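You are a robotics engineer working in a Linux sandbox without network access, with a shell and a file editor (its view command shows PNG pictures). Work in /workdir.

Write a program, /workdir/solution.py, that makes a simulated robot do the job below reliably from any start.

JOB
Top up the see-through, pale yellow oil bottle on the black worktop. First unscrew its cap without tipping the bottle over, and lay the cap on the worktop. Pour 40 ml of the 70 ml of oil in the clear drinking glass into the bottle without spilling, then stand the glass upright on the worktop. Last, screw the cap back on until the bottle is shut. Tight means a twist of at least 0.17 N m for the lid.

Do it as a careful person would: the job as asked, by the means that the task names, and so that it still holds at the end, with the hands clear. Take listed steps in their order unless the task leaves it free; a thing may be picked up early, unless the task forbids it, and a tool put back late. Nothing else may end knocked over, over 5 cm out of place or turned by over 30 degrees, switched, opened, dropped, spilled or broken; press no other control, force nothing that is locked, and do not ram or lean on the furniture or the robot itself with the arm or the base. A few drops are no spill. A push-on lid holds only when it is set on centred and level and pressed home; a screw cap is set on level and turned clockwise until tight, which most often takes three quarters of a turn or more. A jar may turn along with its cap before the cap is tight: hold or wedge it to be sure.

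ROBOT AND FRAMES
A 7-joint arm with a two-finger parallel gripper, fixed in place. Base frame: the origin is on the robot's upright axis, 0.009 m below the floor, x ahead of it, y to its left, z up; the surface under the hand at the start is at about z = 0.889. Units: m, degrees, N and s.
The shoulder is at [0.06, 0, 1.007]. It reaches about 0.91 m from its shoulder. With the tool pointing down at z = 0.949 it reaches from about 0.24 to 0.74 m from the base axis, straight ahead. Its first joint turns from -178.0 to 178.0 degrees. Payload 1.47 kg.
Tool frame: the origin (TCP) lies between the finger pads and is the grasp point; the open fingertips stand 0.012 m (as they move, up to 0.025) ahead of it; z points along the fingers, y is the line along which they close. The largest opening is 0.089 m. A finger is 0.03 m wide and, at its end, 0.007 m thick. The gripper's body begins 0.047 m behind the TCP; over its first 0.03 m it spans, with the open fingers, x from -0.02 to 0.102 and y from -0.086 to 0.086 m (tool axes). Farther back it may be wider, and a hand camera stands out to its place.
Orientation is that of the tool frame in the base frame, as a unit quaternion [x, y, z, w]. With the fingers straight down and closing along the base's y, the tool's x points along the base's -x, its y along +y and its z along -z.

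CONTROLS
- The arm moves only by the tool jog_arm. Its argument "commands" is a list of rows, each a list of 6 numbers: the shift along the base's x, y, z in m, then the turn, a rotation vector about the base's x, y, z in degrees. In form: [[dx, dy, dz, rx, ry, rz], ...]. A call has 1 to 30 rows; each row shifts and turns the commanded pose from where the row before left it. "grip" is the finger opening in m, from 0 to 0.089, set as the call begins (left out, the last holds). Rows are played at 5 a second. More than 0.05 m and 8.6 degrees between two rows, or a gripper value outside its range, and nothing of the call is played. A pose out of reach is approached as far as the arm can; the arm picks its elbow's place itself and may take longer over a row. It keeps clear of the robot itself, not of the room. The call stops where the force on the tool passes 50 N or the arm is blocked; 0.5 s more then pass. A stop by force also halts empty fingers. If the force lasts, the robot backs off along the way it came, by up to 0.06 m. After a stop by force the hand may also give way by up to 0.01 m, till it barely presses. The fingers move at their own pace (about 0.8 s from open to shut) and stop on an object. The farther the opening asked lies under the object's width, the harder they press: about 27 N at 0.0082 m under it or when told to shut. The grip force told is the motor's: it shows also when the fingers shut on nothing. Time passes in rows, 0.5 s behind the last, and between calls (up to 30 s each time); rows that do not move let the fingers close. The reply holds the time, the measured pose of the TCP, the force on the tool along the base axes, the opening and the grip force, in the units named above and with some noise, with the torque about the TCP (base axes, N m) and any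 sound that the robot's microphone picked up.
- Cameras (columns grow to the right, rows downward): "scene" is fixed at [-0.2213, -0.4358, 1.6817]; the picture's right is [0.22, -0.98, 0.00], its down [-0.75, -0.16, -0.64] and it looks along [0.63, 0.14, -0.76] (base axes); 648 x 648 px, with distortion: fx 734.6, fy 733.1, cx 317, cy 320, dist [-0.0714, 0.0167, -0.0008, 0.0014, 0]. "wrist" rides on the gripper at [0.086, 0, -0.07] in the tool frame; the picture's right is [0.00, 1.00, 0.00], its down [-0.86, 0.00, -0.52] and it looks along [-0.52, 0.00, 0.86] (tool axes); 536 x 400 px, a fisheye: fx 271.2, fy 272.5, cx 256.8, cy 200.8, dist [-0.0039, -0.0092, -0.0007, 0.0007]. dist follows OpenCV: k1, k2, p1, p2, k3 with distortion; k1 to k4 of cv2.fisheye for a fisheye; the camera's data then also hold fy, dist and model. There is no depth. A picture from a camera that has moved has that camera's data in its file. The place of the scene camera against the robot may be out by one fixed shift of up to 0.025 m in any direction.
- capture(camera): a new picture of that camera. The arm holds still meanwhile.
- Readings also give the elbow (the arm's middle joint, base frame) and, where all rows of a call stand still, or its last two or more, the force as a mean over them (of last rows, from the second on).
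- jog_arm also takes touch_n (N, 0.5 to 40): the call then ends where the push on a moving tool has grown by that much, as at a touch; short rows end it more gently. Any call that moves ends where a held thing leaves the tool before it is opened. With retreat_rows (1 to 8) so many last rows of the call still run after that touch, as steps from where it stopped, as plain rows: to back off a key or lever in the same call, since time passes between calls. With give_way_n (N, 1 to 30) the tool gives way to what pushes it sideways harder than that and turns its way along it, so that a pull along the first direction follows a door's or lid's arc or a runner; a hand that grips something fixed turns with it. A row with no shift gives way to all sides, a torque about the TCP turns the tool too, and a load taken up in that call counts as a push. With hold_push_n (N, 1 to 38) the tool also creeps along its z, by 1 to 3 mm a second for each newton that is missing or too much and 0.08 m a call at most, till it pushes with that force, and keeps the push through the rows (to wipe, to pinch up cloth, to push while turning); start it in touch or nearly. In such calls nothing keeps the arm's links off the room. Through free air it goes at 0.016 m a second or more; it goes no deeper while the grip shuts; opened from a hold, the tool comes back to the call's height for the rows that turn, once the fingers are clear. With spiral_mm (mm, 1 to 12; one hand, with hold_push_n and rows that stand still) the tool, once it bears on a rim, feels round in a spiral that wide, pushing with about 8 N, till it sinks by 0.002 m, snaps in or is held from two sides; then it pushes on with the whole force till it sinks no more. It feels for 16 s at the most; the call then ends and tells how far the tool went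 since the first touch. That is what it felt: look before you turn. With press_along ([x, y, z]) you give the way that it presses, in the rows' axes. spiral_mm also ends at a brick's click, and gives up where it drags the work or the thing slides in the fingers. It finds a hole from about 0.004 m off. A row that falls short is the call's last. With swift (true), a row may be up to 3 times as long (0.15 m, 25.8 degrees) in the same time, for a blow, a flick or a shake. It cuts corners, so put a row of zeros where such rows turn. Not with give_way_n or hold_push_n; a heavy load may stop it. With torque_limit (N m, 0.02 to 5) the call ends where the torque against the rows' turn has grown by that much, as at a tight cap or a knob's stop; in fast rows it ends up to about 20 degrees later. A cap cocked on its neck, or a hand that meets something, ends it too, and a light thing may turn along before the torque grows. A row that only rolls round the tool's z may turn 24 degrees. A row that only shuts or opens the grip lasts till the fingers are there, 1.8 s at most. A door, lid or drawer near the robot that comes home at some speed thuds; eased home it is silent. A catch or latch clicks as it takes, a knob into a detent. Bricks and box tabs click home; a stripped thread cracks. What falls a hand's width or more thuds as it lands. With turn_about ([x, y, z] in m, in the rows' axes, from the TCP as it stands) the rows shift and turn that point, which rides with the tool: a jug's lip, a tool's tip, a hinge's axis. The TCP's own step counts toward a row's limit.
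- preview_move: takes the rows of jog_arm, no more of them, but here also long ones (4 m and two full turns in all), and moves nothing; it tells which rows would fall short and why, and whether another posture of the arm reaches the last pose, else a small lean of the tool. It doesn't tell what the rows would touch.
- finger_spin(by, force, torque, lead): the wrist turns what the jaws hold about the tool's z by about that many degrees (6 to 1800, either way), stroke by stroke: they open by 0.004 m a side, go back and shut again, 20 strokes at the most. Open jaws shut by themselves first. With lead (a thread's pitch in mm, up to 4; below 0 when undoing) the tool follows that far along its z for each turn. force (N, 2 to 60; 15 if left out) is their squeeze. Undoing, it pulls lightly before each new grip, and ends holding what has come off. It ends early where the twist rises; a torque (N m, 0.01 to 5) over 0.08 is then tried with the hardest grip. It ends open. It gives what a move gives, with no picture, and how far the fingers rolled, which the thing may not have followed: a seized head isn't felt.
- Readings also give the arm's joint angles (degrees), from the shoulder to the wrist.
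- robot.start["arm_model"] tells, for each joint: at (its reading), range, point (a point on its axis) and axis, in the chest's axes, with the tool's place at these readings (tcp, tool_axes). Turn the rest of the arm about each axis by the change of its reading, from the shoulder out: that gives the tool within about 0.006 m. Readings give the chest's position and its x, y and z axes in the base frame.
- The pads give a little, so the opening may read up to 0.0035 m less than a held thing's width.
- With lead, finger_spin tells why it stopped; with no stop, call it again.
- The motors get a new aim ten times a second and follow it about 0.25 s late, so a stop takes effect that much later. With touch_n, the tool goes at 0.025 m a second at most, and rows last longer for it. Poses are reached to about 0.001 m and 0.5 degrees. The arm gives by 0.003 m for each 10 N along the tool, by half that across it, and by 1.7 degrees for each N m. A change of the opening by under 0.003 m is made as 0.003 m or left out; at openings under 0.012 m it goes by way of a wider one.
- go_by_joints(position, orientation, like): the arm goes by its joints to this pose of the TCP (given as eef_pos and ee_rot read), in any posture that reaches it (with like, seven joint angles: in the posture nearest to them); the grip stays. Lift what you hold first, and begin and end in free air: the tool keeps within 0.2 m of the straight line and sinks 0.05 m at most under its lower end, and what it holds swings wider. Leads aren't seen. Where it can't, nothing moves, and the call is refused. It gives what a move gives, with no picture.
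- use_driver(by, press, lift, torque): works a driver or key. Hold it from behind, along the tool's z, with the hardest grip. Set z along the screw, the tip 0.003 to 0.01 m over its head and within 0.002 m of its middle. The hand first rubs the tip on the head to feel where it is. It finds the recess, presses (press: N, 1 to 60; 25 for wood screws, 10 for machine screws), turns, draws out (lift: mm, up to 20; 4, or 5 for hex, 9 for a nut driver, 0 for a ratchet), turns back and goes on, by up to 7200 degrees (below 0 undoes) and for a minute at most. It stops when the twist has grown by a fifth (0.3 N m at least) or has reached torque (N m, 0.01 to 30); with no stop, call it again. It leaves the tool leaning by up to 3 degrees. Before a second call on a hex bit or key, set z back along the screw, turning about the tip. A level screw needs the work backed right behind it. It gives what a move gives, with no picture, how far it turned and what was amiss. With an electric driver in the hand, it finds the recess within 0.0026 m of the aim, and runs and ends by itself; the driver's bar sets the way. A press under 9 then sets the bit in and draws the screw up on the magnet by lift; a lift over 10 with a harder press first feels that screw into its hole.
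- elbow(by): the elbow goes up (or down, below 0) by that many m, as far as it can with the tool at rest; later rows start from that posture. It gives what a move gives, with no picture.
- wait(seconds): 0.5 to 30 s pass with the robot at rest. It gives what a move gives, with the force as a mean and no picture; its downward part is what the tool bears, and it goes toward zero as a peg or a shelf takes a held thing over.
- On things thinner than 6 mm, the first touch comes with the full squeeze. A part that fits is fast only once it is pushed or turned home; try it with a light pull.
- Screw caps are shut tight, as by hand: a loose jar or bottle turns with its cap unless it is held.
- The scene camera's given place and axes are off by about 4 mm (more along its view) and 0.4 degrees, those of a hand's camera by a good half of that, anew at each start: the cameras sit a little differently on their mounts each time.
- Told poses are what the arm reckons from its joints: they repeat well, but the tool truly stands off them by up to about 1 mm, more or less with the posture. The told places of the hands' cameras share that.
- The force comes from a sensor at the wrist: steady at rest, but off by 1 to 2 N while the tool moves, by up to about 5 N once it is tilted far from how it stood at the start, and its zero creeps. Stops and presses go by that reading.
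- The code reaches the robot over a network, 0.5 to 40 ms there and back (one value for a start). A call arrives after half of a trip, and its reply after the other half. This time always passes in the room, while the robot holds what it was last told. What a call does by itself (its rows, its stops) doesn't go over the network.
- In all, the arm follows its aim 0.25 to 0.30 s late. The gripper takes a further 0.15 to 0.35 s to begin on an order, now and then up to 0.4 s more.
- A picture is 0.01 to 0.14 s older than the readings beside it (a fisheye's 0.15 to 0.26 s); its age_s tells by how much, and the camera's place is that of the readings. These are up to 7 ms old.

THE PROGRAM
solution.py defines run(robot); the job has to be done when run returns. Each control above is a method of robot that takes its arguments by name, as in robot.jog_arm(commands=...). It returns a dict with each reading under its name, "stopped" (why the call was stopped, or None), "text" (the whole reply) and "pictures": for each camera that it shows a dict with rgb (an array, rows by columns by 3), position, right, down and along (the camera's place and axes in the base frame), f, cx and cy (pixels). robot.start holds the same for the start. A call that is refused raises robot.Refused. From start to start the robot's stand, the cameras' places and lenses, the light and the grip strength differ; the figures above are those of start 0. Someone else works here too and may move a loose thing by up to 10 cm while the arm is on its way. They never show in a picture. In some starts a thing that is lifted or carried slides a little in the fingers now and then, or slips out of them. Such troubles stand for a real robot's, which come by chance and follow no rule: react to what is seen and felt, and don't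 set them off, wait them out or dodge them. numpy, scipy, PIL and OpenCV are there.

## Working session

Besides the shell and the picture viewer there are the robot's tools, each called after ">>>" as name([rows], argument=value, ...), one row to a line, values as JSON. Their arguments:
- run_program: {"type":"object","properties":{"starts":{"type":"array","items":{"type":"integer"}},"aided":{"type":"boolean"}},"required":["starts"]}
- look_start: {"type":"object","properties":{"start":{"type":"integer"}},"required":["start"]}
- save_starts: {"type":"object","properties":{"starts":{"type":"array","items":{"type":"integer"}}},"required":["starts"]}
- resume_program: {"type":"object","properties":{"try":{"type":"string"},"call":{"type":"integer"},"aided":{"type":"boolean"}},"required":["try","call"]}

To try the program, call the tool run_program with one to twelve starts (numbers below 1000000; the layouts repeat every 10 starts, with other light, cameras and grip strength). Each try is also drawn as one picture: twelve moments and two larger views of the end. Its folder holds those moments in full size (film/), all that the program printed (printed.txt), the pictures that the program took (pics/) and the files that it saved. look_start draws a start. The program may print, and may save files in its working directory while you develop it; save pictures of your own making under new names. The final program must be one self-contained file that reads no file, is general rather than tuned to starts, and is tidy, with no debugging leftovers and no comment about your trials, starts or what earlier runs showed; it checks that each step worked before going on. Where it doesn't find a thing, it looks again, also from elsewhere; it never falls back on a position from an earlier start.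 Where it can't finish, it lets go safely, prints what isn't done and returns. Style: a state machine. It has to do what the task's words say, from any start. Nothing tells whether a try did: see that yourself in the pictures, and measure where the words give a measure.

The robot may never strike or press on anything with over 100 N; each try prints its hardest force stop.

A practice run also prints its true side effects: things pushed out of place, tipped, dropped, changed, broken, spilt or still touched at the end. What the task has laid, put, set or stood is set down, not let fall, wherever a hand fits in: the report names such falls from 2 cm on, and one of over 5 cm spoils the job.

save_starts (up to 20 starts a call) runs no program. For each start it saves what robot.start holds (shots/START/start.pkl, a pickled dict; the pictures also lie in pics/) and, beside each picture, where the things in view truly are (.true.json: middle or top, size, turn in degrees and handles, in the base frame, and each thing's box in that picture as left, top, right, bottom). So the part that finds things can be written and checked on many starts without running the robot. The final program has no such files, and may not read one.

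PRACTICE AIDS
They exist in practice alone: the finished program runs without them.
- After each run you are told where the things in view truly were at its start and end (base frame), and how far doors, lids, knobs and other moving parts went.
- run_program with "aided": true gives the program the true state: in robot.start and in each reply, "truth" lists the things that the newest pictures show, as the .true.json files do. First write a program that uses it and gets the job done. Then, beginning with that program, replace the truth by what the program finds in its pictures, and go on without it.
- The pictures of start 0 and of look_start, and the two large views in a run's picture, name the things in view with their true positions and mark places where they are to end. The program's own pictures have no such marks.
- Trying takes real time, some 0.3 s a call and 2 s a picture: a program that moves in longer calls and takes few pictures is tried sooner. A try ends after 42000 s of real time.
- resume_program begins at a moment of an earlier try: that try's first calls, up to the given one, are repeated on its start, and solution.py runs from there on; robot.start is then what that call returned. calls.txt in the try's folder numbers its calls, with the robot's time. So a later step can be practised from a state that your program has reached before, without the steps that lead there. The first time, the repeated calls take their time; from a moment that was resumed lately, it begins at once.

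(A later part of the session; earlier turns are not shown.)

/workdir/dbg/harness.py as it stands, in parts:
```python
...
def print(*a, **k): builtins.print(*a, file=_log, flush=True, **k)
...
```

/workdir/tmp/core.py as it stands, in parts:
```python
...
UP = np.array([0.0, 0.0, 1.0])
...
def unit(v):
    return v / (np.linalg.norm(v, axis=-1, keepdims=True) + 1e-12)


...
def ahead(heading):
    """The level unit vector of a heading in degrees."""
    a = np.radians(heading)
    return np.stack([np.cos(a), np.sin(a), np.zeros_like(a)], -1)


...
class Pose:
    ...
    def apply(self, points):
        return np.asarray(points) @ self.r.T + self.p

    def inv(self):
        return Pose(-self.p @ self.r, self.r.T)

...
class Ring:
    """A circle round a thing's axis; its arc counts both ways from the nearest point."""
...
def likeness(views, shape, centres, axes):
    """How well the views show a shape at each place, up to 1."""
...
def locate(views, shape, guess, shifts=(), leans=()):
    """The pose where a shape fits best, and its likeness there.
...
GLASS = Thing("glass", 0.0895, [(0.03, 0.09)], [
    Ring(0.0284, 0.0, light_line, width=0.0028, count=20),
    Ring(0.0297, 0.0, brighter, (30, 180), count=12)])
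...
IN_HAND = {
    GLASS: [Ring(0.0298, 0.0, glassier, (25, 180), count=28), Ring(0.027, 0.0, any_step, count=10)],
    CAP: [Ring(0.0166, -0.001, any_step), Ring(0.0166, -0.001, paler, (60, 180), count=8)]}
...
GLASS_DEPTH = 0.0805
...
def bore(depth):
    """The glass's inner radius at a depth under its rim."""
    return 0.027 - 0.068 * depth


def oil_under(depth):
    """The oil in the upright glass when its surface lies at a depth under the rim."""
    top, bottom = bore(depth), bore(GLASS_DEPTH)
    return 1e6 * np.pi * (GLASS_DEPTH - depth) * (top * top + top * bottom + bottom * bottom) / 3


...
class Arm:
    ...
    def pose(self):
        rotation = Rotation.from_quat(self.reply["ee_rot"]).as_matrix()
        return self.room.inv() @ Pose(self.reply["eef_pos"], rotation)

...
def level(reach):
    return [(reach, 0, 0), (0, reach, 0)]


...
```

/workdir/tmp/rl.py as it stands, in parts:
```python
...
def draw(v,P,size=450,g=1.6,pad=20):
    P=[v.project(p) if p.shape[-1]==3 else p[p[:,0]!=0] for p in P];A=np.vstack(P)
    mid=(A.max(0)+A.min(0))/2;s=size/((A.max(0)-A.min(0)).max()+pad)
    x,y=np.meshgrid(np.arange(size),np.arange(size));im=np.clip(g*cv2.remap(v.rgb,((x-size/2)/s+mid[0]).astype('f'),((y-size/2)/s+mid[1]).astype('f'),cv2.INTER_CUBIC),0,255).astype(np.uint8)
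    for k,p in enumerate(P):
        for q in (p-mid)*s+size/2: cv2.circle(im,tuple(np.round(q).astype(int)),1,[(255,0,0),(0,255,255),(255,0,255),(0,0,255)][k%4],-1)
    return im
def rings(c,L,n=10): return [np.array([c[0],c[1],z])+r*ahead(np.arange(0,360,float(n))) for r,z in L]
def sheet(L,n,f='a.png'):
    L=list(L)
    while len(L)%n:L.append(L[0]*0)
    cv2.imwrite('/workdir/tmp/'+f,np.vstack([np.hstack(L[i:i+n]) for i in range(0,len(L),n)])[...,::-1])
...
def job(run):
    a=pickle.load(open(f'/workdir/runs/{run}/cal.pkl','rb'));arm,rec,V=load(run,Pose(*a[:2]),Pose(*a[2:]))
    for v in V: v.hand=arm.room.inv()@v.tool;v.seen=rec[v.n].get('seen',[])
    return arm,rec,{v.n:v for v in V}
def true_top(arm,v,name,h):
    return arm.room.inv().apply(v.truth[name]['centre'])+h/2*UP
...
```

```bash
cd /workdir && cat dbg/harness.py tmp/rl.py tmp/ed.py tmp/last.sh; ls runs/015_start2 runs/015_start2/pics | head -120; tail -60 runs/015_start2/log.txt
```

```text
# ---- debug harness (not part of the final program) ----
import builtins, pickle, time, traceback
np.set_printoptions(precision=4, suppress=True, linewidth=220)
_log = open("log.txt", "w")
def print(*a, **k): builtins.print(*a, file=_log, flush=True, **k)
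class Spy:
    def __init__(s, robot):
        s.r = robot; s.start = robot.start; s.Refused = robot.Refused; s.n = 0; s.rec = []; s.tag = ''
        s.keep('start', {}, robot.start); s.true = None
        if 'truth' in robot.start:
            T = {t['name']: t for t in robot.start['truth']}
            if 'olive oil bottle' in T and 'table glass' in T:
                b = T['olive oil bottle']; o = np.array(b['centre']); o[2] = b['foot_top_z'][0]
                g = np.array(T['table glass']['centre']) - o
                s.true = Pose(o, turn((heading_of(g) - heading_of([-.1605, -.2247])) * UP)) @ Pose([-.333, .092, 0])
    def keep(s, name, k, r):
        d = {a: b for a, b in r.items() if a != 'pictures'}; d.update(call=name, args=k, n=s.n, tag=s.tag); s.rec.append(d); s.last = r
    def __getattr__(s, name):
        def f(**k):
            r = getattr(s.r, name)(**k); s.n += 1; s.keep(name, k, r)
            if r.get('stopped') and not any(x in k for x in ('touch_n', 'torque_limit', 'spiral_mm')): print('   !! call', s.n, name, 'stopped:', r['stopped'])
            if r.get('sound'): print('   !! call', s.n, 'sound', r['sound'])
            return r
        return f
    def save(s): pickle.dump(s.rec, open('rec.pkl', 'wb'))
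_run = run
def run(robot):
    global SPY
    SPY = Spy(robot); t = time.process_time()
    try: _run(SPY)
    except Exception: print(traceback.format_exc()); builtins.print('EXCEPTION')
    finally: SPY.save(); print('calls', SPY.n, 'clock', SPY.last.get('clock'), 'cpu', round(time.process_time() - t))
DEBUG_SETBACKS = 0
NAMES = {'bottle': 'olive oil bottle', 'glass': 'table glass', 'cap': 'lid', 'crock': 'wooden lid'}
def _truth():
    for r in SPY.rec[::-1]:
        if r['call'] in ('capture', 'start'): return {t['name']: t for t in r.get('truth', [])}
def mm(v): return (1000 * np.asarray(v)).round(1)
def debug_room(job):
    a = job.arm; pickle.dump((a.room.p, a.room.r, a.mount.p, a.mount.r), open('cal.pkl', 'wb'))
    print('   mount', mm(a.mount.p), 'room', a.room.p, round(heading_of(a.room.r[:, 0]), 1), 'err', SPY.true and Pose().step_to(SPY.true.inv() @ a.room))
def debug_seen(job, thing, pose, score, hand=None):
    t = _truth().get(NAMES[thing.name]); o = ''
    SPY.rec[-1].setdefault('seen', []).append((thing.name, pose.p, pose.r, score))
    if t:
        c = job.arm.room.inv().apply(t['centre']); o = f"err {mm(pose.apply(-thing.height / 2 * UP * (thing.name != 'crock')) - c)} tilt {pose.tilt:.1f}/{t['tilt']} yaw {t['yaw']}"
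        if thing.name == 'cap' and 'olive oil bottle' in _truth(): o += f" rel {(t['yaw'] - _truth()['olive oil bottle']['yaw']) % 360}"
    print(f"   {SPY.n} {'held' if hand else 'seen'} {thing.name} {mm(hand.inv().apply(pose.p) if hand else pose.p)} s{score:.2f}", o)
def debug_state(job, tag, x, tare):
    a = job.arm; print(f"   {SPY.n} {tag} {np.round(x, 4)} p {mm(a.pose.p)} F {(a.force - tare).round(1)} Mz {a.reply['moment'][2]} op {a.opening} J {a.joints.round()}")
from core import *
import lib,pickle,glob,time,sys,os
np.set_printoptions(precision=4,suppress=True,linewidth=220)
class Rb: pass
def truth_room(i):
    d,T,o,R=lib.start(i%10)
    g=np.array(T['table glass']['centre'])-o
    return Pose(o,turn((heading_of(g)-heading_of([-.1605,-.2247]))*UP))@Pose([-.333,.092,0])
def load(run,room=None,mount=None):
    d='/workdir/runs/'+run;rec=pickle.load(open(d+'/rec.pkl','rb'));rb=Rb();rb.start=rec[0];arm=Arm(rb)
    arm.room=room or truth_room(int(run.split('start')[1]));arm.mount=mount or Pose();V=[]
    F=sorted(glob.glob(d+'/pics/*_wrist.png'),key=lambda f:int(f.split('/')[-1].split('_')[0]))[1:]
    for r in rec:
        if r['call']=='capture' and r['args']['camera']=='wrist':
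            f=F.pop(0)
            v=arm.view(lib.loadpic(f));v.tag=r['tag'];v.n=r['n'];v.tool=arm.room@arm.pose;v.opening=arm.opening;v.truth={t['name']:t for t in r.get('truth',[])};V.append(v)
        elif 'eef_pos' in r: arm.reply=r
    return arm,rec,V
def draw(v,P,size=450,g=1.6,pad=20):
    P=[v.project(p) if p.shape[-1]==3 else p[p[:,0]!=0] for p in P];A=np.vstack(P)
    mid=(A.max(0)+A.min(0))/2;s=size/((A.max(0)-A.min(0)).max()+pad)
    x,y=np.meshgrid(np.arange(size),np.arange(size));im=np.clip(g*cv2.remap(v.rgb,((x-size/2)/s+mid[0]).astype('f'),((y-size/2)/s+mid[1]).astype('f'),cv2.INTER_CUBIC),0,255).astype(np.uint8)
    for k,p in enumerate(P):
        for q in (p-mid)*s+size/2: cv2.circle(im,tuple(np.round(q).astype(int)),1,[(255,0,0),(0,255,255),(255,0,255),(0,0,255)][k%4],-1)
    return im
def rings(c,L,n=10): return [np.array([c[0],c[1],z])+r*ahead(np.arange(0,360,float(n))) for r,z in L]
def sheet(L,n,f='a.png'):
    L=list(L)
    while len(L)%n:L.append(L[0]*0)
    cv2.imwrite('/workdir/tmp/'+f,np.vstack([np.hstack(L[i:i+n]) for i in range(0,len(L),n)])[...,::-1])
def cal(run,n=6):
    arm,rec,V=load(run);f=f'/workdir/runs/{run}/cal.pkl';f='/workdir/tmp/cal_'+run+'.pkl'
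    if not os.path.exists(f):
        rm,m=calibrate(V[:n],arm.room);pickle.dump((rm.p,rm.r,m.p,m.r),open(f,'wb'))
    a=pickle.load(open(f,'rb'));arm.room=Pose(*a[:2]);arm.mount=Pose(*a[2:])
    for v in V:v.place(arm.room,arm.mount);v.hand=arm.room.inv()@v.tool
    return arm,rec,V
def job(run):
    a=pickle.load(open(f'/workdir/runs/{run}/cal.pkl','rb'));arm,rec,V=load(run,Pose(*a[:2]),Pose(*a[2:]))
    for v in V: v.hand=arm.room.inv()@v.tool;v.seen=rec[v.n].get('seen',[])
    return arm,rec,{v.n:v for v in V}
def true_top(arm,v,name,h):
    return arm.room.inv().apply(v.truth[name]['centre'])+h/2*UP
def show(v,sh,p,size=430,g=1.5): return draw(v,[outline(v,e,p.p[None],p.r[None,:,2])[0] for e in sh],size,g)
A=lambda a,b,s=.1:np.arange(a,b,s)/1000
def scan(V,mk,c,rs,zs):
    S=np.array([likeness(V,[mk(r)],np.array([[c[0],c[1],z] for z in zs]),np.tile(UP,(len(zs),1))) for r in rs])
    i,j=np.unravel_index(S.argmax(),S.shape);return f'({1000*rs[i]:.1f},{1000*zs[j]:.1f} s{S.max():.2f})'
def sub(s,a,b):
    assert a in s,a
    return s.replace(a,b)
def between(s,a,b,new):
    i=s.index(a);j=s.index(b,i+1);return s[:i]+new+s[j:]
class F:
    def __init__(s,n):
        import glob;s.f=glob.glob('/workdir/src/'+n+'*')[0] if n[0].isdigit() else n;s.s=open(s.f).read()
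    def sub(s,a,b): s.s=sub(s.s,a,b);open(s.f,'w').write(s.s);return s
    def between(s,a,b,n): s.s=between(s.s,a,b,n);open(s.f,'w').write(s.s);return s
#!/bin/bash
for d in $(ls -d /workdir/runs/* | tail -${1:-1}); do echo "== $d"; cat $d/log.txt; done
runs/015_start2:
cal.pkl
calls.txt
film
film.png
log.txt
pics
printed.txt
rec.pkl
solution.py

runs/015_start2/pics:
000_scene.json
000_scene.png
000_wrist.json
000_wrist.png
002_wrist.json
002_wrist.png
003_scene.json
003_scene.png
006_wrist.json
006_wrist.png
010_wrist.json
010_wrist.png
013_wrist.json
013_wrist.png
017_wrist.json
017_wrist.png
020_wrist.json
020_wrist.png
024_wrist.json
024_wrist.png
028_wrist.json
028_wrist.png
031_wrist.json
031_wrist.png
072_wrist.json
072_wrist.png
075_wrist.json
075_wrist.png
101_wrist.json
101_wrist.png
104_wrist.json
104_wrist.png
130_wrist.json
130_wrist.png
134_wrist.json
134_wrist.png
158_wrist.json
158_wrist.png
161_wrist.json
161_wrist.png
186_wrist.json
186_wrist.png
189_wrist.json
189_wrist.png
213_wrist.json
213_wrist.png
216_wrist.json
216_wrist.png
224_wrist.json
224_wrist.png
236_wrist.json
236_wrist.png
243_wrist.json
243_wrist.png
250_wrist.json
250_wrist.png
254_wrist.json
254_wrist.png
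257_wrist.json
257_wrist.png
263_wrist.json
263_wrist.png
266_wrist.json
266_wrist.png
270_wrist.json
270_wrist.png
274_wrist.json
274_wrist.png
277_wrist.json
277_wrist.png
280_wrist.json
280_wrist.png
283_wrist.json
283_wrist.png
287_wrist.json
287_wrist.png
290_wrist.json
290_wrist.png
294_wrist.json
294_wrist.png
300_wrist.json
300_wrist.png
305_wrist.json
305_wrist.png
[loosen] call 106 t 154.9
   108 seen cap [323.  -94.8 222.2] s0.64 err [-0.4  0.7 -1.9] tilt 0.0/0 yaw -137.0 rel 173.0
   111 seen cap [323.4 -94.9 222.6] s0.62 err [-0.1  0.6 -1.5] tilt 0.0/0 yaw -137.0 rel 173.0
   122 turn [-0.0021 -0.0009 -0.0178] p [ 319.6 -105.1  225.2] F [ 1.4  0.8 25.4] Mz -0.08 op 0.0332 J [  23.   10.   31.  109.   85.   58. -115.]
   124 turn [-0.0017 -0.0007 -0.0163] p [ 323.8 -105.2  225.6] F [ 2.7 -0.6 24.7] Mz -0.04 op 0.0332 J [  26.   34.   30.   78.   60.   85. -108.]
   twist -0.04270864089574614 push 22.0 turned 180.0
[loosen] call 130 t 188.0
   132 seen cap [322.8 -94.6 222.6] s0.67 err [ 0.1  0.1 -1.5] tilt 0.0/0 yaw -77.0 rel 233.0
   135 seen cap [323.  -95.1 223.7] s0.63 err [ 0.2 -0.3 -0.5] tilt 0.0/0 yaw -77.0 rel 233.0
   146 turn [-0.0016 -0.0012 -0.0182] p [ 319.7 -104.7  226.3] F [ 1.5  0.2 24.4] Mz -0.11 op 0.0332 J [  22.   11.   32.  109.   84.   58. -115.]
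   149 turn [-0.0006 -0.0011 -0.0166] p [ 324.5 -105.   226.3] F [ 2.9  0.5 23.2] Mz -0.14 op 0.0332 J [  26.   35.   29.   77.   60.   86. -108.]
   twist 0.1023900393033484 push 22.0 turned 240.0
[loosen] call 155 t 221.7
   157 seen cap [322.7 -94.4 223.7] s0.64 err [ 0.   0.3 -1.5] tilt 0.0/0 yaw -17.0 rel 292.0
   160 seen cap [322.8 -94.8 224.7] s0.61 err [ 0.  -0.1 -0.4] tilt 0.0/0 yaw -17.0 rel 292.0
   171 turn [-0.0013 -0.0012 -0.0178] p [ 319.5 -104.5  227.4] F [ 1.7  1.1 24.5] Mz -0.05 op 0.0332 J [  23.   10.   31.  109.   84.   58. -115.]
   174 turn [-0.001 -0.001 -0.016] p [ 323.7 -104.9  227.3] F [ 2.7  0.  23. ] Mz -0.05 op 0.0332 J [  26.   35.   30.   78.   59.   85. -108.]
   twist -0.017978866185239258 push 22.0 turned 300.0
[lift_cap] call 180 t 255.4
   182 seen cap [323.3 -94.6 224.7] s0.65 err [-0.2 -0.5 -0.4] tilt 0.0/0 yaw 42.0 rel 350.0
   185 seen cap [323.3 -94.4 224.7] s0.65 err [-0.2 -0.4 -0.5] tilt 0.0/0 yaw 42.0 rel 350.0
   192 seen cap [323.6 -93.9 224.7] s0.64 err [ 0.1  0.2 -0.5] tilt 0.0/0 yaw 42.0 rel 350.0
   195 lift 0.055 p [ 319.3 -104.   231.1] F [ 0.2  0.4 -0. ] Mz 0.01 op 0.0332 J [  22.    9.   32.  109.   84.   56. -113.]
   198 lift 0.205 p [ 319.4 -104.   236.4] F [-0.2 -0.1 -0.2] Mz -0.04 op 0.0332 J [  22.    9.   32.  109.   84.   57. -112.]
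   201 lift 0.035 p [ 319.1 -104.1  252.2] F [ 0.1 -0.  -0. ] Mz 0.02 op 0.0332 J [  22.    8.   32.  108.   83.   57. -110.]
[lay_cap] call 201 t 277.3
   203 held cap [-0.  -0.1 10.9] s0.58 err [-0.9 -0.1 -0.7] tilt 0.0/0 yaw 42.0 rel 350.0
   elbow [  22.     8.1   32.1  107.6   82.7   57.2 -109.7] [  22.     8.1   32.1  107.6   82.7   57.2 -109.7] [ 0.0008  0.0005  0.0012  0.0066  0.0469 -0.2291]
   210 held cap [ 0.2  0.2 11.1] s0.81 err [-0.1 -0.   0. ] tilt 7.1/7 yaw 47.0 rel 355.0
   landed [ 0.3222 -0.2253  0.0199] [-0.0719 -0.0695  0.4   ]
   216 seen cap [ 321.  -226.7   16. ] s0.88 err [-0.8 -0.4 -0.1] tilt 0.0/0 yaw 48.0 rel 356.0
[reach_glass] call 216 t 297.6
   220 seen glass [ 164.3 -323.4   89.5] s0.76 err [-0.3 -0.8 -0.4] tilt 0.0/0 yaw 46.0
[gauge] call 221 t 306.8
   223 seen glass [ 164.6 -323.3   89.5] s0.68 err [ 0.  -0.7 -0.4] tilt 0.0/0 yaw 46.0
   oil 70.54578595055311 poured 0.0 tilt None
[lift_glass] call 223 t 307.9
   228 seen glass [ 164.6 -322.8   89.5] s0.74 err [-0.  -0.3 -0.4] tilt 0.0/0 yaw 47.0
   231 held glass [ 44.7   0.5 -16. ] s0.71 err [ 0.9  0.5 -0.7] tilt 0.0/0 yaw 47.0
[pour] call 231 t 316.1
   elbow [  20.6  -15.6   44.2  129.4  103.4   39.5 -109.4] [  50.   -11.1   18.3  128.8  100.4   32.4 -111.3] [ 0.0006 -0.0005 -0.0003  0.2045  0.206   0.3006]
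   235 held glass [ 45.3   0.2 -15.6] s0.47 err [ 0.6  0.8 -0.6] tilt 0.3/4 yaw 28.0
   SLID?   235 held glass [ 45.5   0.2 -16.3] s0.50 err [ 0.3  0.3 -0.2] tilt 0.3/4 yaw 28.0
   235 seen bottle [324.6 -94.2 218. ] s0.61 err [ 1.2 -0.2 -0.1] tilt 0.0/0 yaw 52.0
   238 held glass [ 45.7   0.2 -16.1] s0.52 err [-0.6  1.2 -1. ] tilt 41.4/42 yaw 29.0
   238 seen bottle [323.5 -94.4 218. ] s0.52 err [ 0.1 -0.3 -0.1] tilt 0.0/0 yaw 52.0
   241 held glass [ 45.7   0.3 -16.1] s0.50 err [-0.1  1.3 -0.8] tilt 53.0/54 yaw 30.0
   244 held glass [ 45.5   0.1 -16.3] s0.49 err [-0.3  0.9 -0.5] tilt 56.6/57 yaw 31.0
   247 held glass [ 45.7  -0.1 -16.1] s0.49 err [-0.2  0.9 -0.2] tilt 60.5/61 yaw 31.0
   250 held glass [ 45.8   0.2 -16.1] s0.49 err [-0.4  1.2 -0.5] tilt 64.1/65 yaw 31.0
   253 held glass [ 45.8  -0.1 -16. ] s0.47 err [-0.7  1.2 -0.6] tilt 67.7/69 yaw 32.0
   257 held glass [ 46.    0.1 -15.9] s0.46 err [-0.6  1.  -0.8] tilt 71.5/72 yaw 33.0
[stand_glass] call 259 t 370.7
   262 held glass [ 49.3   0.5 -13.5] s0.61 err [ 1.3  3.4 -1.9] tilt 0.5/4 yaw 49.0
   SLID?   262 held glass [ 49.9  -0.1 -15.5] s0.70 err [ 0.2  2.  -0.7] tilt 0.5/4 yaw 49.0
   landed [ 0.1612 -0.3195  0.091 ] [-0.2853 -0.1365 -0.5   ]
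[gauge] call 265 t 382.8
   267 seen glass [ 161.6 -323.6   89.5] s0.57 err [-0.1  0.3 -0.4] tilt 0.0/0 yaw 50.0
gauge: the oil's level is not to be seen
calls 267 clock None cpu 14
```

```bash
cd /workdir && cat > tmp/t1.py <<'E'
from rl import *
arm,rec,V=job('015_start2')
L=[]
for n in (223,267):
    v=V[n];p=Pose(v.seen[0][1]);
    L.append(draw(v,rings(p.p,[(.0297,.0895)],90)+rings(p.p,[(.023,.005)],90),600,1.6,60))
    depths = np.arange(0.01, GLASS_DEPTH - 0.003, 0.0002)
    sc=[likeness([v], [Ring(bore(depth), -depth, light_line, (80, 180), 0.001, 30),Ring(bore(depth), -depth - 0.003, yellower, (130, 180), 0.002, 5)],p.p[None], p.r[None, :, 2])[0] for depth in depths]
    print(n,max(sc),depths[np.argmax(sc)],oil_under(depths[np.argmax(sc)]))
sheet(L,2)
E
cd tmp && python3 t1.py
```

```text
223 0.5289486476353237 0.038000000000000075 70.54578595055311
267 0.19705854143415177 0.06200000000000014 28.535256499768536
```

View /workdir/tmp/a.png

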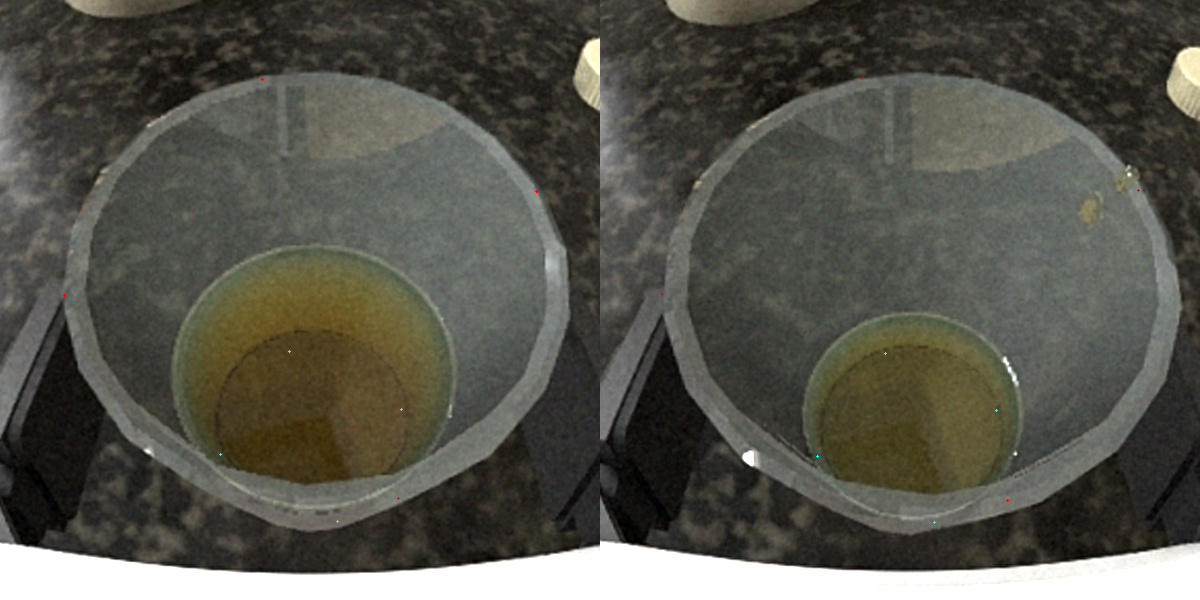

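```bash
cd /workdir && cat > tmp/t1.py <<'E'
from rl import *
arm,rec,V=job('015_start2')
L=[]
for n,d in ((223,.038),(267,.062)):
    v=V[n];p=Pose(v.seen[0][1]);
    L.append(draw(v,rings(p.p,[(bore(d),.0895-d)],15),600,1.6,30))
    best=[]
    for r in np.arange(.021,.026,.0002):
        q,s=locate([v],[Ring(r,0,light_line,(60,180),.001,30)],Pose(p.p-d*UP),level(.004))
        best.append((s,r,q.p-p.p))
    b=max(best,key=lambda x:x[0]);print(n,b, 'true off',true_top(arm,v,'table glass',.0895)-p.p,'cam',v.pose.p-p.p)
sheet(L,2)
E
cd tmp && python3 t1.py
```

```text
223 (0.5961757024129232, np.float64(0.024199999999999982), array([ 0.0005,  0.0003, -0.038 ])) true off [-0.      0.0007  0.0004] cam [-0.01   -0.035   0.0552]
267 (0.6252305348714192, np.float64(0.02259999999999999), array([ 0.001 , -0.0003, -0.062 ])) true off [ 0.0001 -0.0003  0.0004] cam [-0.0111 -0.0338  0.0519]
```

View /workdir/tmp/a.png

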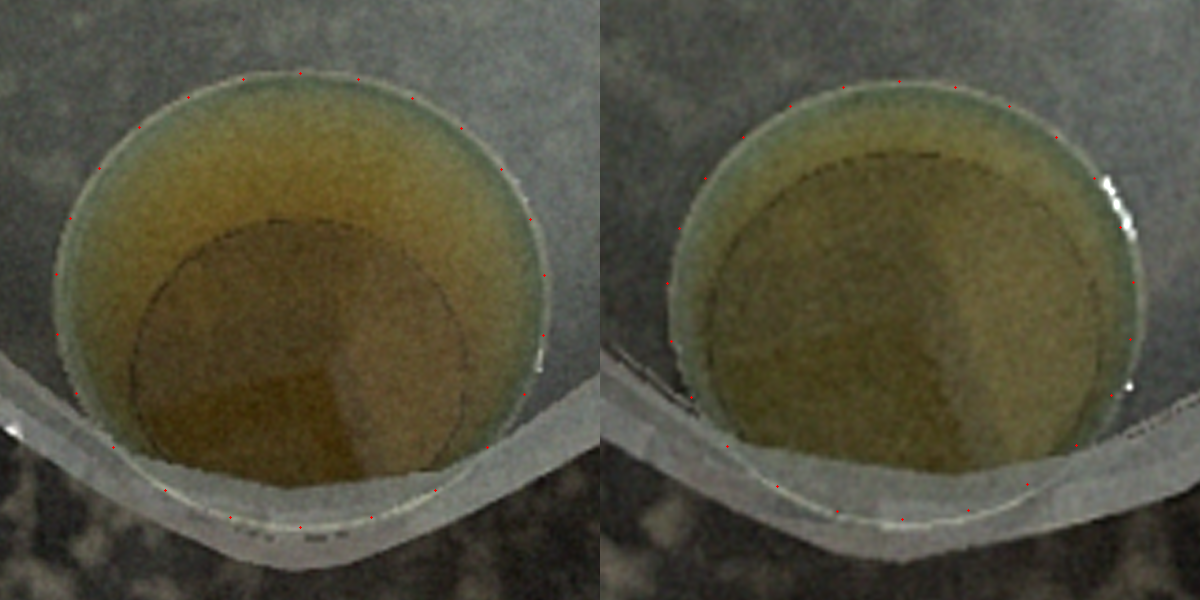

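```bash
cd /workdir && cat > tmp/t1.py <<'E'
from rl import *
arm,rec,V=job('015_start2')
L=[]
for n in (231,235,238,250,257,262):
    v=V[n];s=[x for x in v.seen if x[0]=='glass'][-1];p=Pose(s[1],s[2]);
    L.append(draw(v,[p.apply(.0298*ahead(np.arange(0,360,10.))),p.apply(.027*ahead(np.arange(0,360,10.))),p.apply(bore(.0805)*ahead(np.arange(0,360,15.))-.0805*UP)],500,1.3,30))
    print(n,{k:x for k,x in v.truth['table glass'].items() if k not in('name',)},rec[n-1]['opening'])
sheet(L,3)
E
cd tmp && python3 t1.py
```

```text
231 {'centre': [0.339, 0.315, 0.964], 'size': [0.06, 0.057, 0.09], 'yaw': 47.0, 'tilt': 0, 'foot_top_z': [0.919, 1.009]} 0.0532
235 {'centre': [0.203, 0.548, 1.104], 'size': [0.06, 0.057, 0.09], 'yaw': 28.0, 'tilt': 4, 'foot_top_z': [1.057, 1.152]} 0.0524
238 {'centre': [0.235, 0.564, 1.11], 'size': [0.06, 0.057, 0.09], 'yaw': 29.0, 'tilt': 42, 'foot_top_z': [1.056, 1.164]} 0.0524
250 {'centre': [0.233, 0.563, 1.115], 'size': [0.06, 0.057, 0.09], 'yaw': 31.0, 'tilt': 65, 'foot_top_z': [1.068, 1.161]} 0.0524
257 {'centre': [0.233, 0.564, 1.121], 'size': [0.06, 0.057, 0.09], 'yaw': 33.0, 'tilt': 72, 'foot_top_z': [1.078, 1.163]} 0.0524
262 {'centre': [0.336, 0.313, 0.968], 'size': [0.06, 0.057, 0.09], 'yaw': 49.0, 'tilt': 4, 'foot_top_z': [0.921, 1.015]} 0.0516
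```

View /workdir/tmp/a.png

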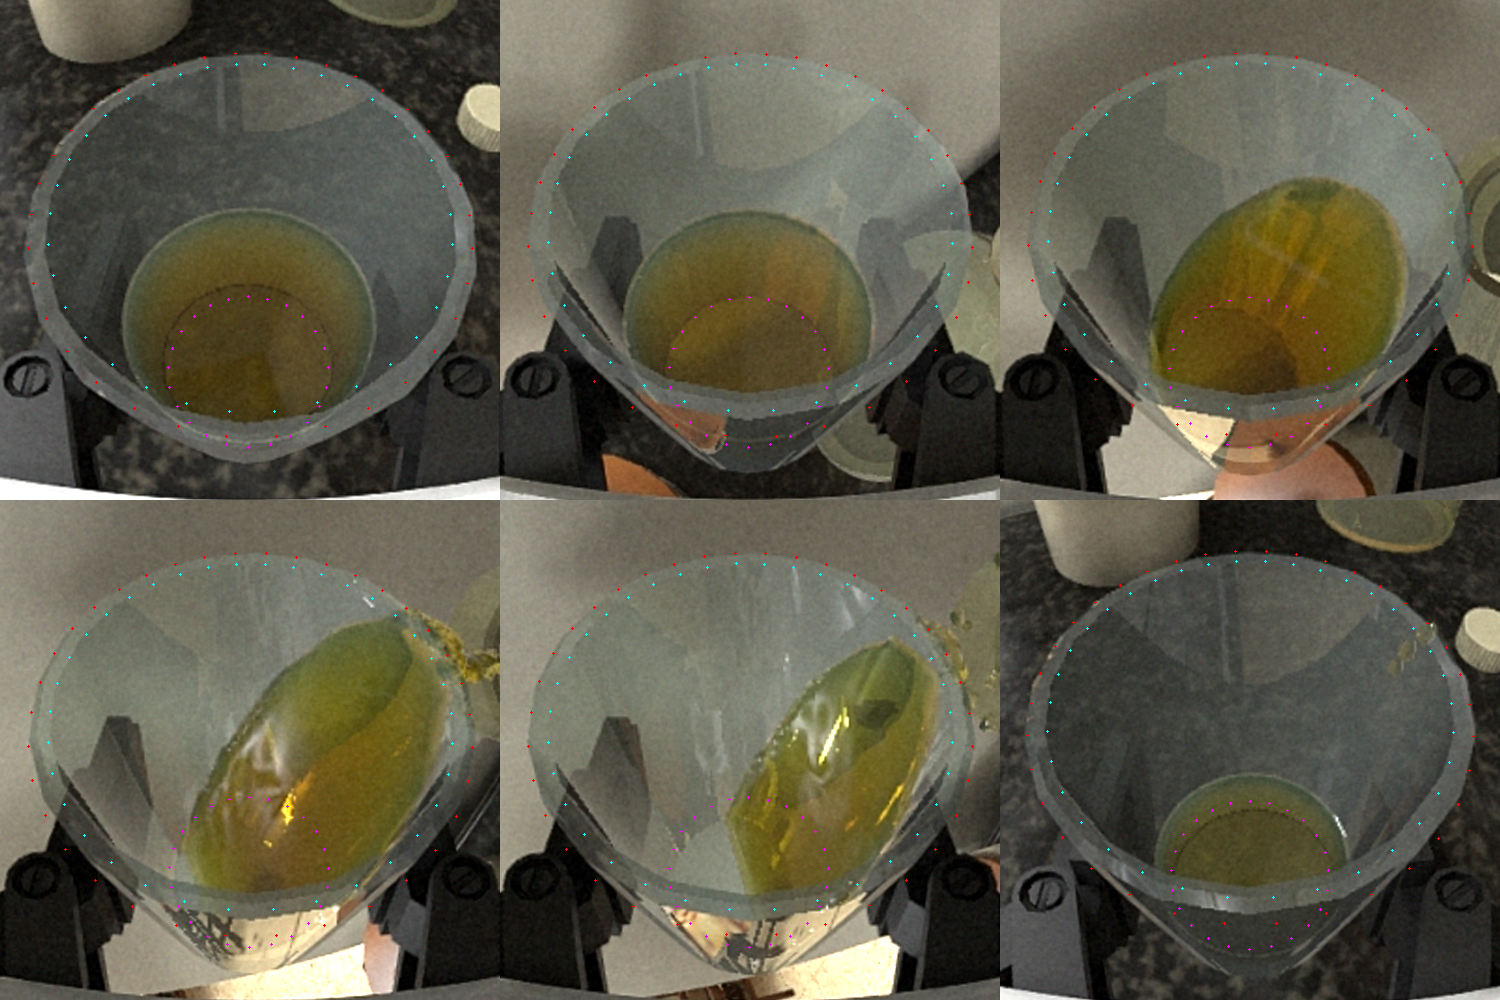

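```bash
cd /workdir && cat > tmp/t2.py <<'E'
from rl import *
import time
def ev(run,shape,draws=None):
    arm,rec,V=job(run);L=[];hold=None
    for n,v in V.items():
        s=[x for x in v.seen if x[0]=='glass']
        if not s or v.opening>.06: continue
        if hold is None: hold=v.hand.inv()@Pose(s[0][1],s[0][2])
        b=v.hand@hold;ray,side=unit(b.p-v.pose.p),v.hand.r[:,1];ac=np.cross(ray,side)
        t=time.time()
        p,sc=locate([v],shape,b,[.002*side,.008*ac,.008*ray],[.15*np.cross(side,b.r[:,2])])
        t=time.time()-t
        T=v.truth['table glass'];c=arm.room.inv().apply(T['centre']);h=v.hand.inv()@p
        print(n,'hold',(1000*h.p).round(1),'lean',np.degrees(np.arctan2(h.r[2,2],h.r[0,2])).round(1),f's{sc:.2f} err',(1000*v.hand.r.T@(p.apply(-.04475*UP)-c)).round(1),f"tilt {p.tilt:.1f}/{T['tilt']} t{t:.1f}")
        L.append(draw(v,[p.apply(.0298*ahead(np.arange(0,360,10.))),p.apply(.027*ahead(np.arange(0,360,10.)))],400,1.3,30))
    return L
if __name__=='__main__':
  for sh in (IN_HAND[GLASS],[Ring(0.0298, 0.0, glassier, (25, 180), count=20), Ring(0.027, 0.0, any_step, (60,180),count=8),Ring(0.027, 0.0, any_step, (0,60),count=8),Ring(0.0298, 0.0, any_step, (0,40),count=6)]):
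    L=ev('015_start2',sh);print()
  sheet(L,4)
E
cd tmp && python3 t2.py; ls ../runs
```

```text
228 hold [ 44.7   0.4 -16.9] lean -20.1 s0.76 err [-0.2  0.1 -0.8] tilt 0.0/0 t0.9
231 hold [ 44.6   0.5 -17.9] lean -21.8 s0.76 err [-0.   0.7  0.1] tilt 1.6/0 t0.9
235 hold [ 46.2   0.1 -14.6] lean -16.6 s0.52 err [-0.2 -0.1 -0.5] tilt 3.7/4 t0.9
238 hold [ 46.5   0.2 -14.9] lean -16.7 s0.54 err [-1.  -0.3 -0.1] tilt 42.4/42 t1.0
241 hold [ 46.5   0.1 -14.5] lean -16.6 s0.52 err [-0.5 -0.2  0.4] tilt 54.0/54 t0.9
244 hold [ 46.3   0.2 -14.9] lean -16.7 s0.53 err [-0.5  0.  -0.2] tilt 57.5/57 t0.9
247 hold [ 46.1  -0.2 -14. ] lean -17.4 s0.52 err [-0.5 -0.4  1. ] tilt 61.3/61 t0.9
250 hold [ 46.1   0.1 -14.1] lean -17.6 s0.52 err [-0.9 -0.2  1.3] tilt 64.9/65 t0.9
253 hold [ 46.1  -0.4 -14.2] lean -17.3 s0.52 err [-1.3 -0.4  1.1] tilt 68.5/69 t0.9
257 hold [ 46.3  -0.3 -14.1] lean -17.5 s0.49 err [-1.1 -0.1  1. ] tilt 72.2/72 t0.9
262 hold [ 50.7  -0.1 -14.9] lean -16.8 s0.74 err [ 0.1 -0.3  0.2] tilt 3.4/4 t0.9

228 hold [ 44.7   0.4 -16.8] lean -20.1 s0.72 err [-0.2  0.  -0.7] tilt 0.1/0 t0.9
231 hold [ 45.    0.4 -17.2] lean -20.0 s0.73 err [-0.1  0.7 -0.4] tilt 0.2/0 t0.9
235 hold [ 46.3   0.2 -14.7] lean -16.4 s0.53 err [-0.2 -0.  -0.8] tilt 3.9/4 t0.9
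238 hold [ 46.7   0.3 -15.1] lean -16.3 s0.55 err [-0.9 -0.2 -0.6] tilt 42.6/42 t0.8
241 hold [ 46.7   0.3 -14.5] lean -16.3 s0.52 err [-0.4 -0.   0.2] tilt 54.1/54 t1.0
244 hold [ 46.2   0.2 -14.8] lean -17.0 s0.52 err [-0.6 -0.   0.1] tilt 57.4/57 t0.9
247 hold [ 46.1  -0.2 -14.3] lean -17.8 s0.52 err [-0.5 -0.4  0.9] tilt 61.2/61 t0.8
250 hold [ 46.   -0.  -14.1] lean -17.8 s0.52 err [-0.9 -0.4  1.4] tilt 64.8/65 t0.9
253 hold [ 46.7   0.1 -15. ] lean -16.6 s0.51 err [-0.9  0.1 -0.3] tilt 68.8/69 t1.0
257 hold [ 46.8   0.1 -14.7] lean -17.0 s0.49 err [-0.7  0.3 -0. ] tilt 72.3/72 t0.8
262 hold [ 50.6  -0.2 -14.8] lean -17.3 s0.72 err [ 0.1 -0.4  0.7] tilt 2.9/4 t0.8

002_start6
004_start1
005_start1
006_start0
006_start1
006_start2
006_start8
007_start1
008_start1
008_start3
009_start1
010_start1
011_start1
012_start0
012_start1
012_start2
012_start3
012_start4
012_start5
012_start6
012_start7
013_start0
013_start11
013_start12
013_start14
013_start15
013_start17
014_start1
015_start2
```

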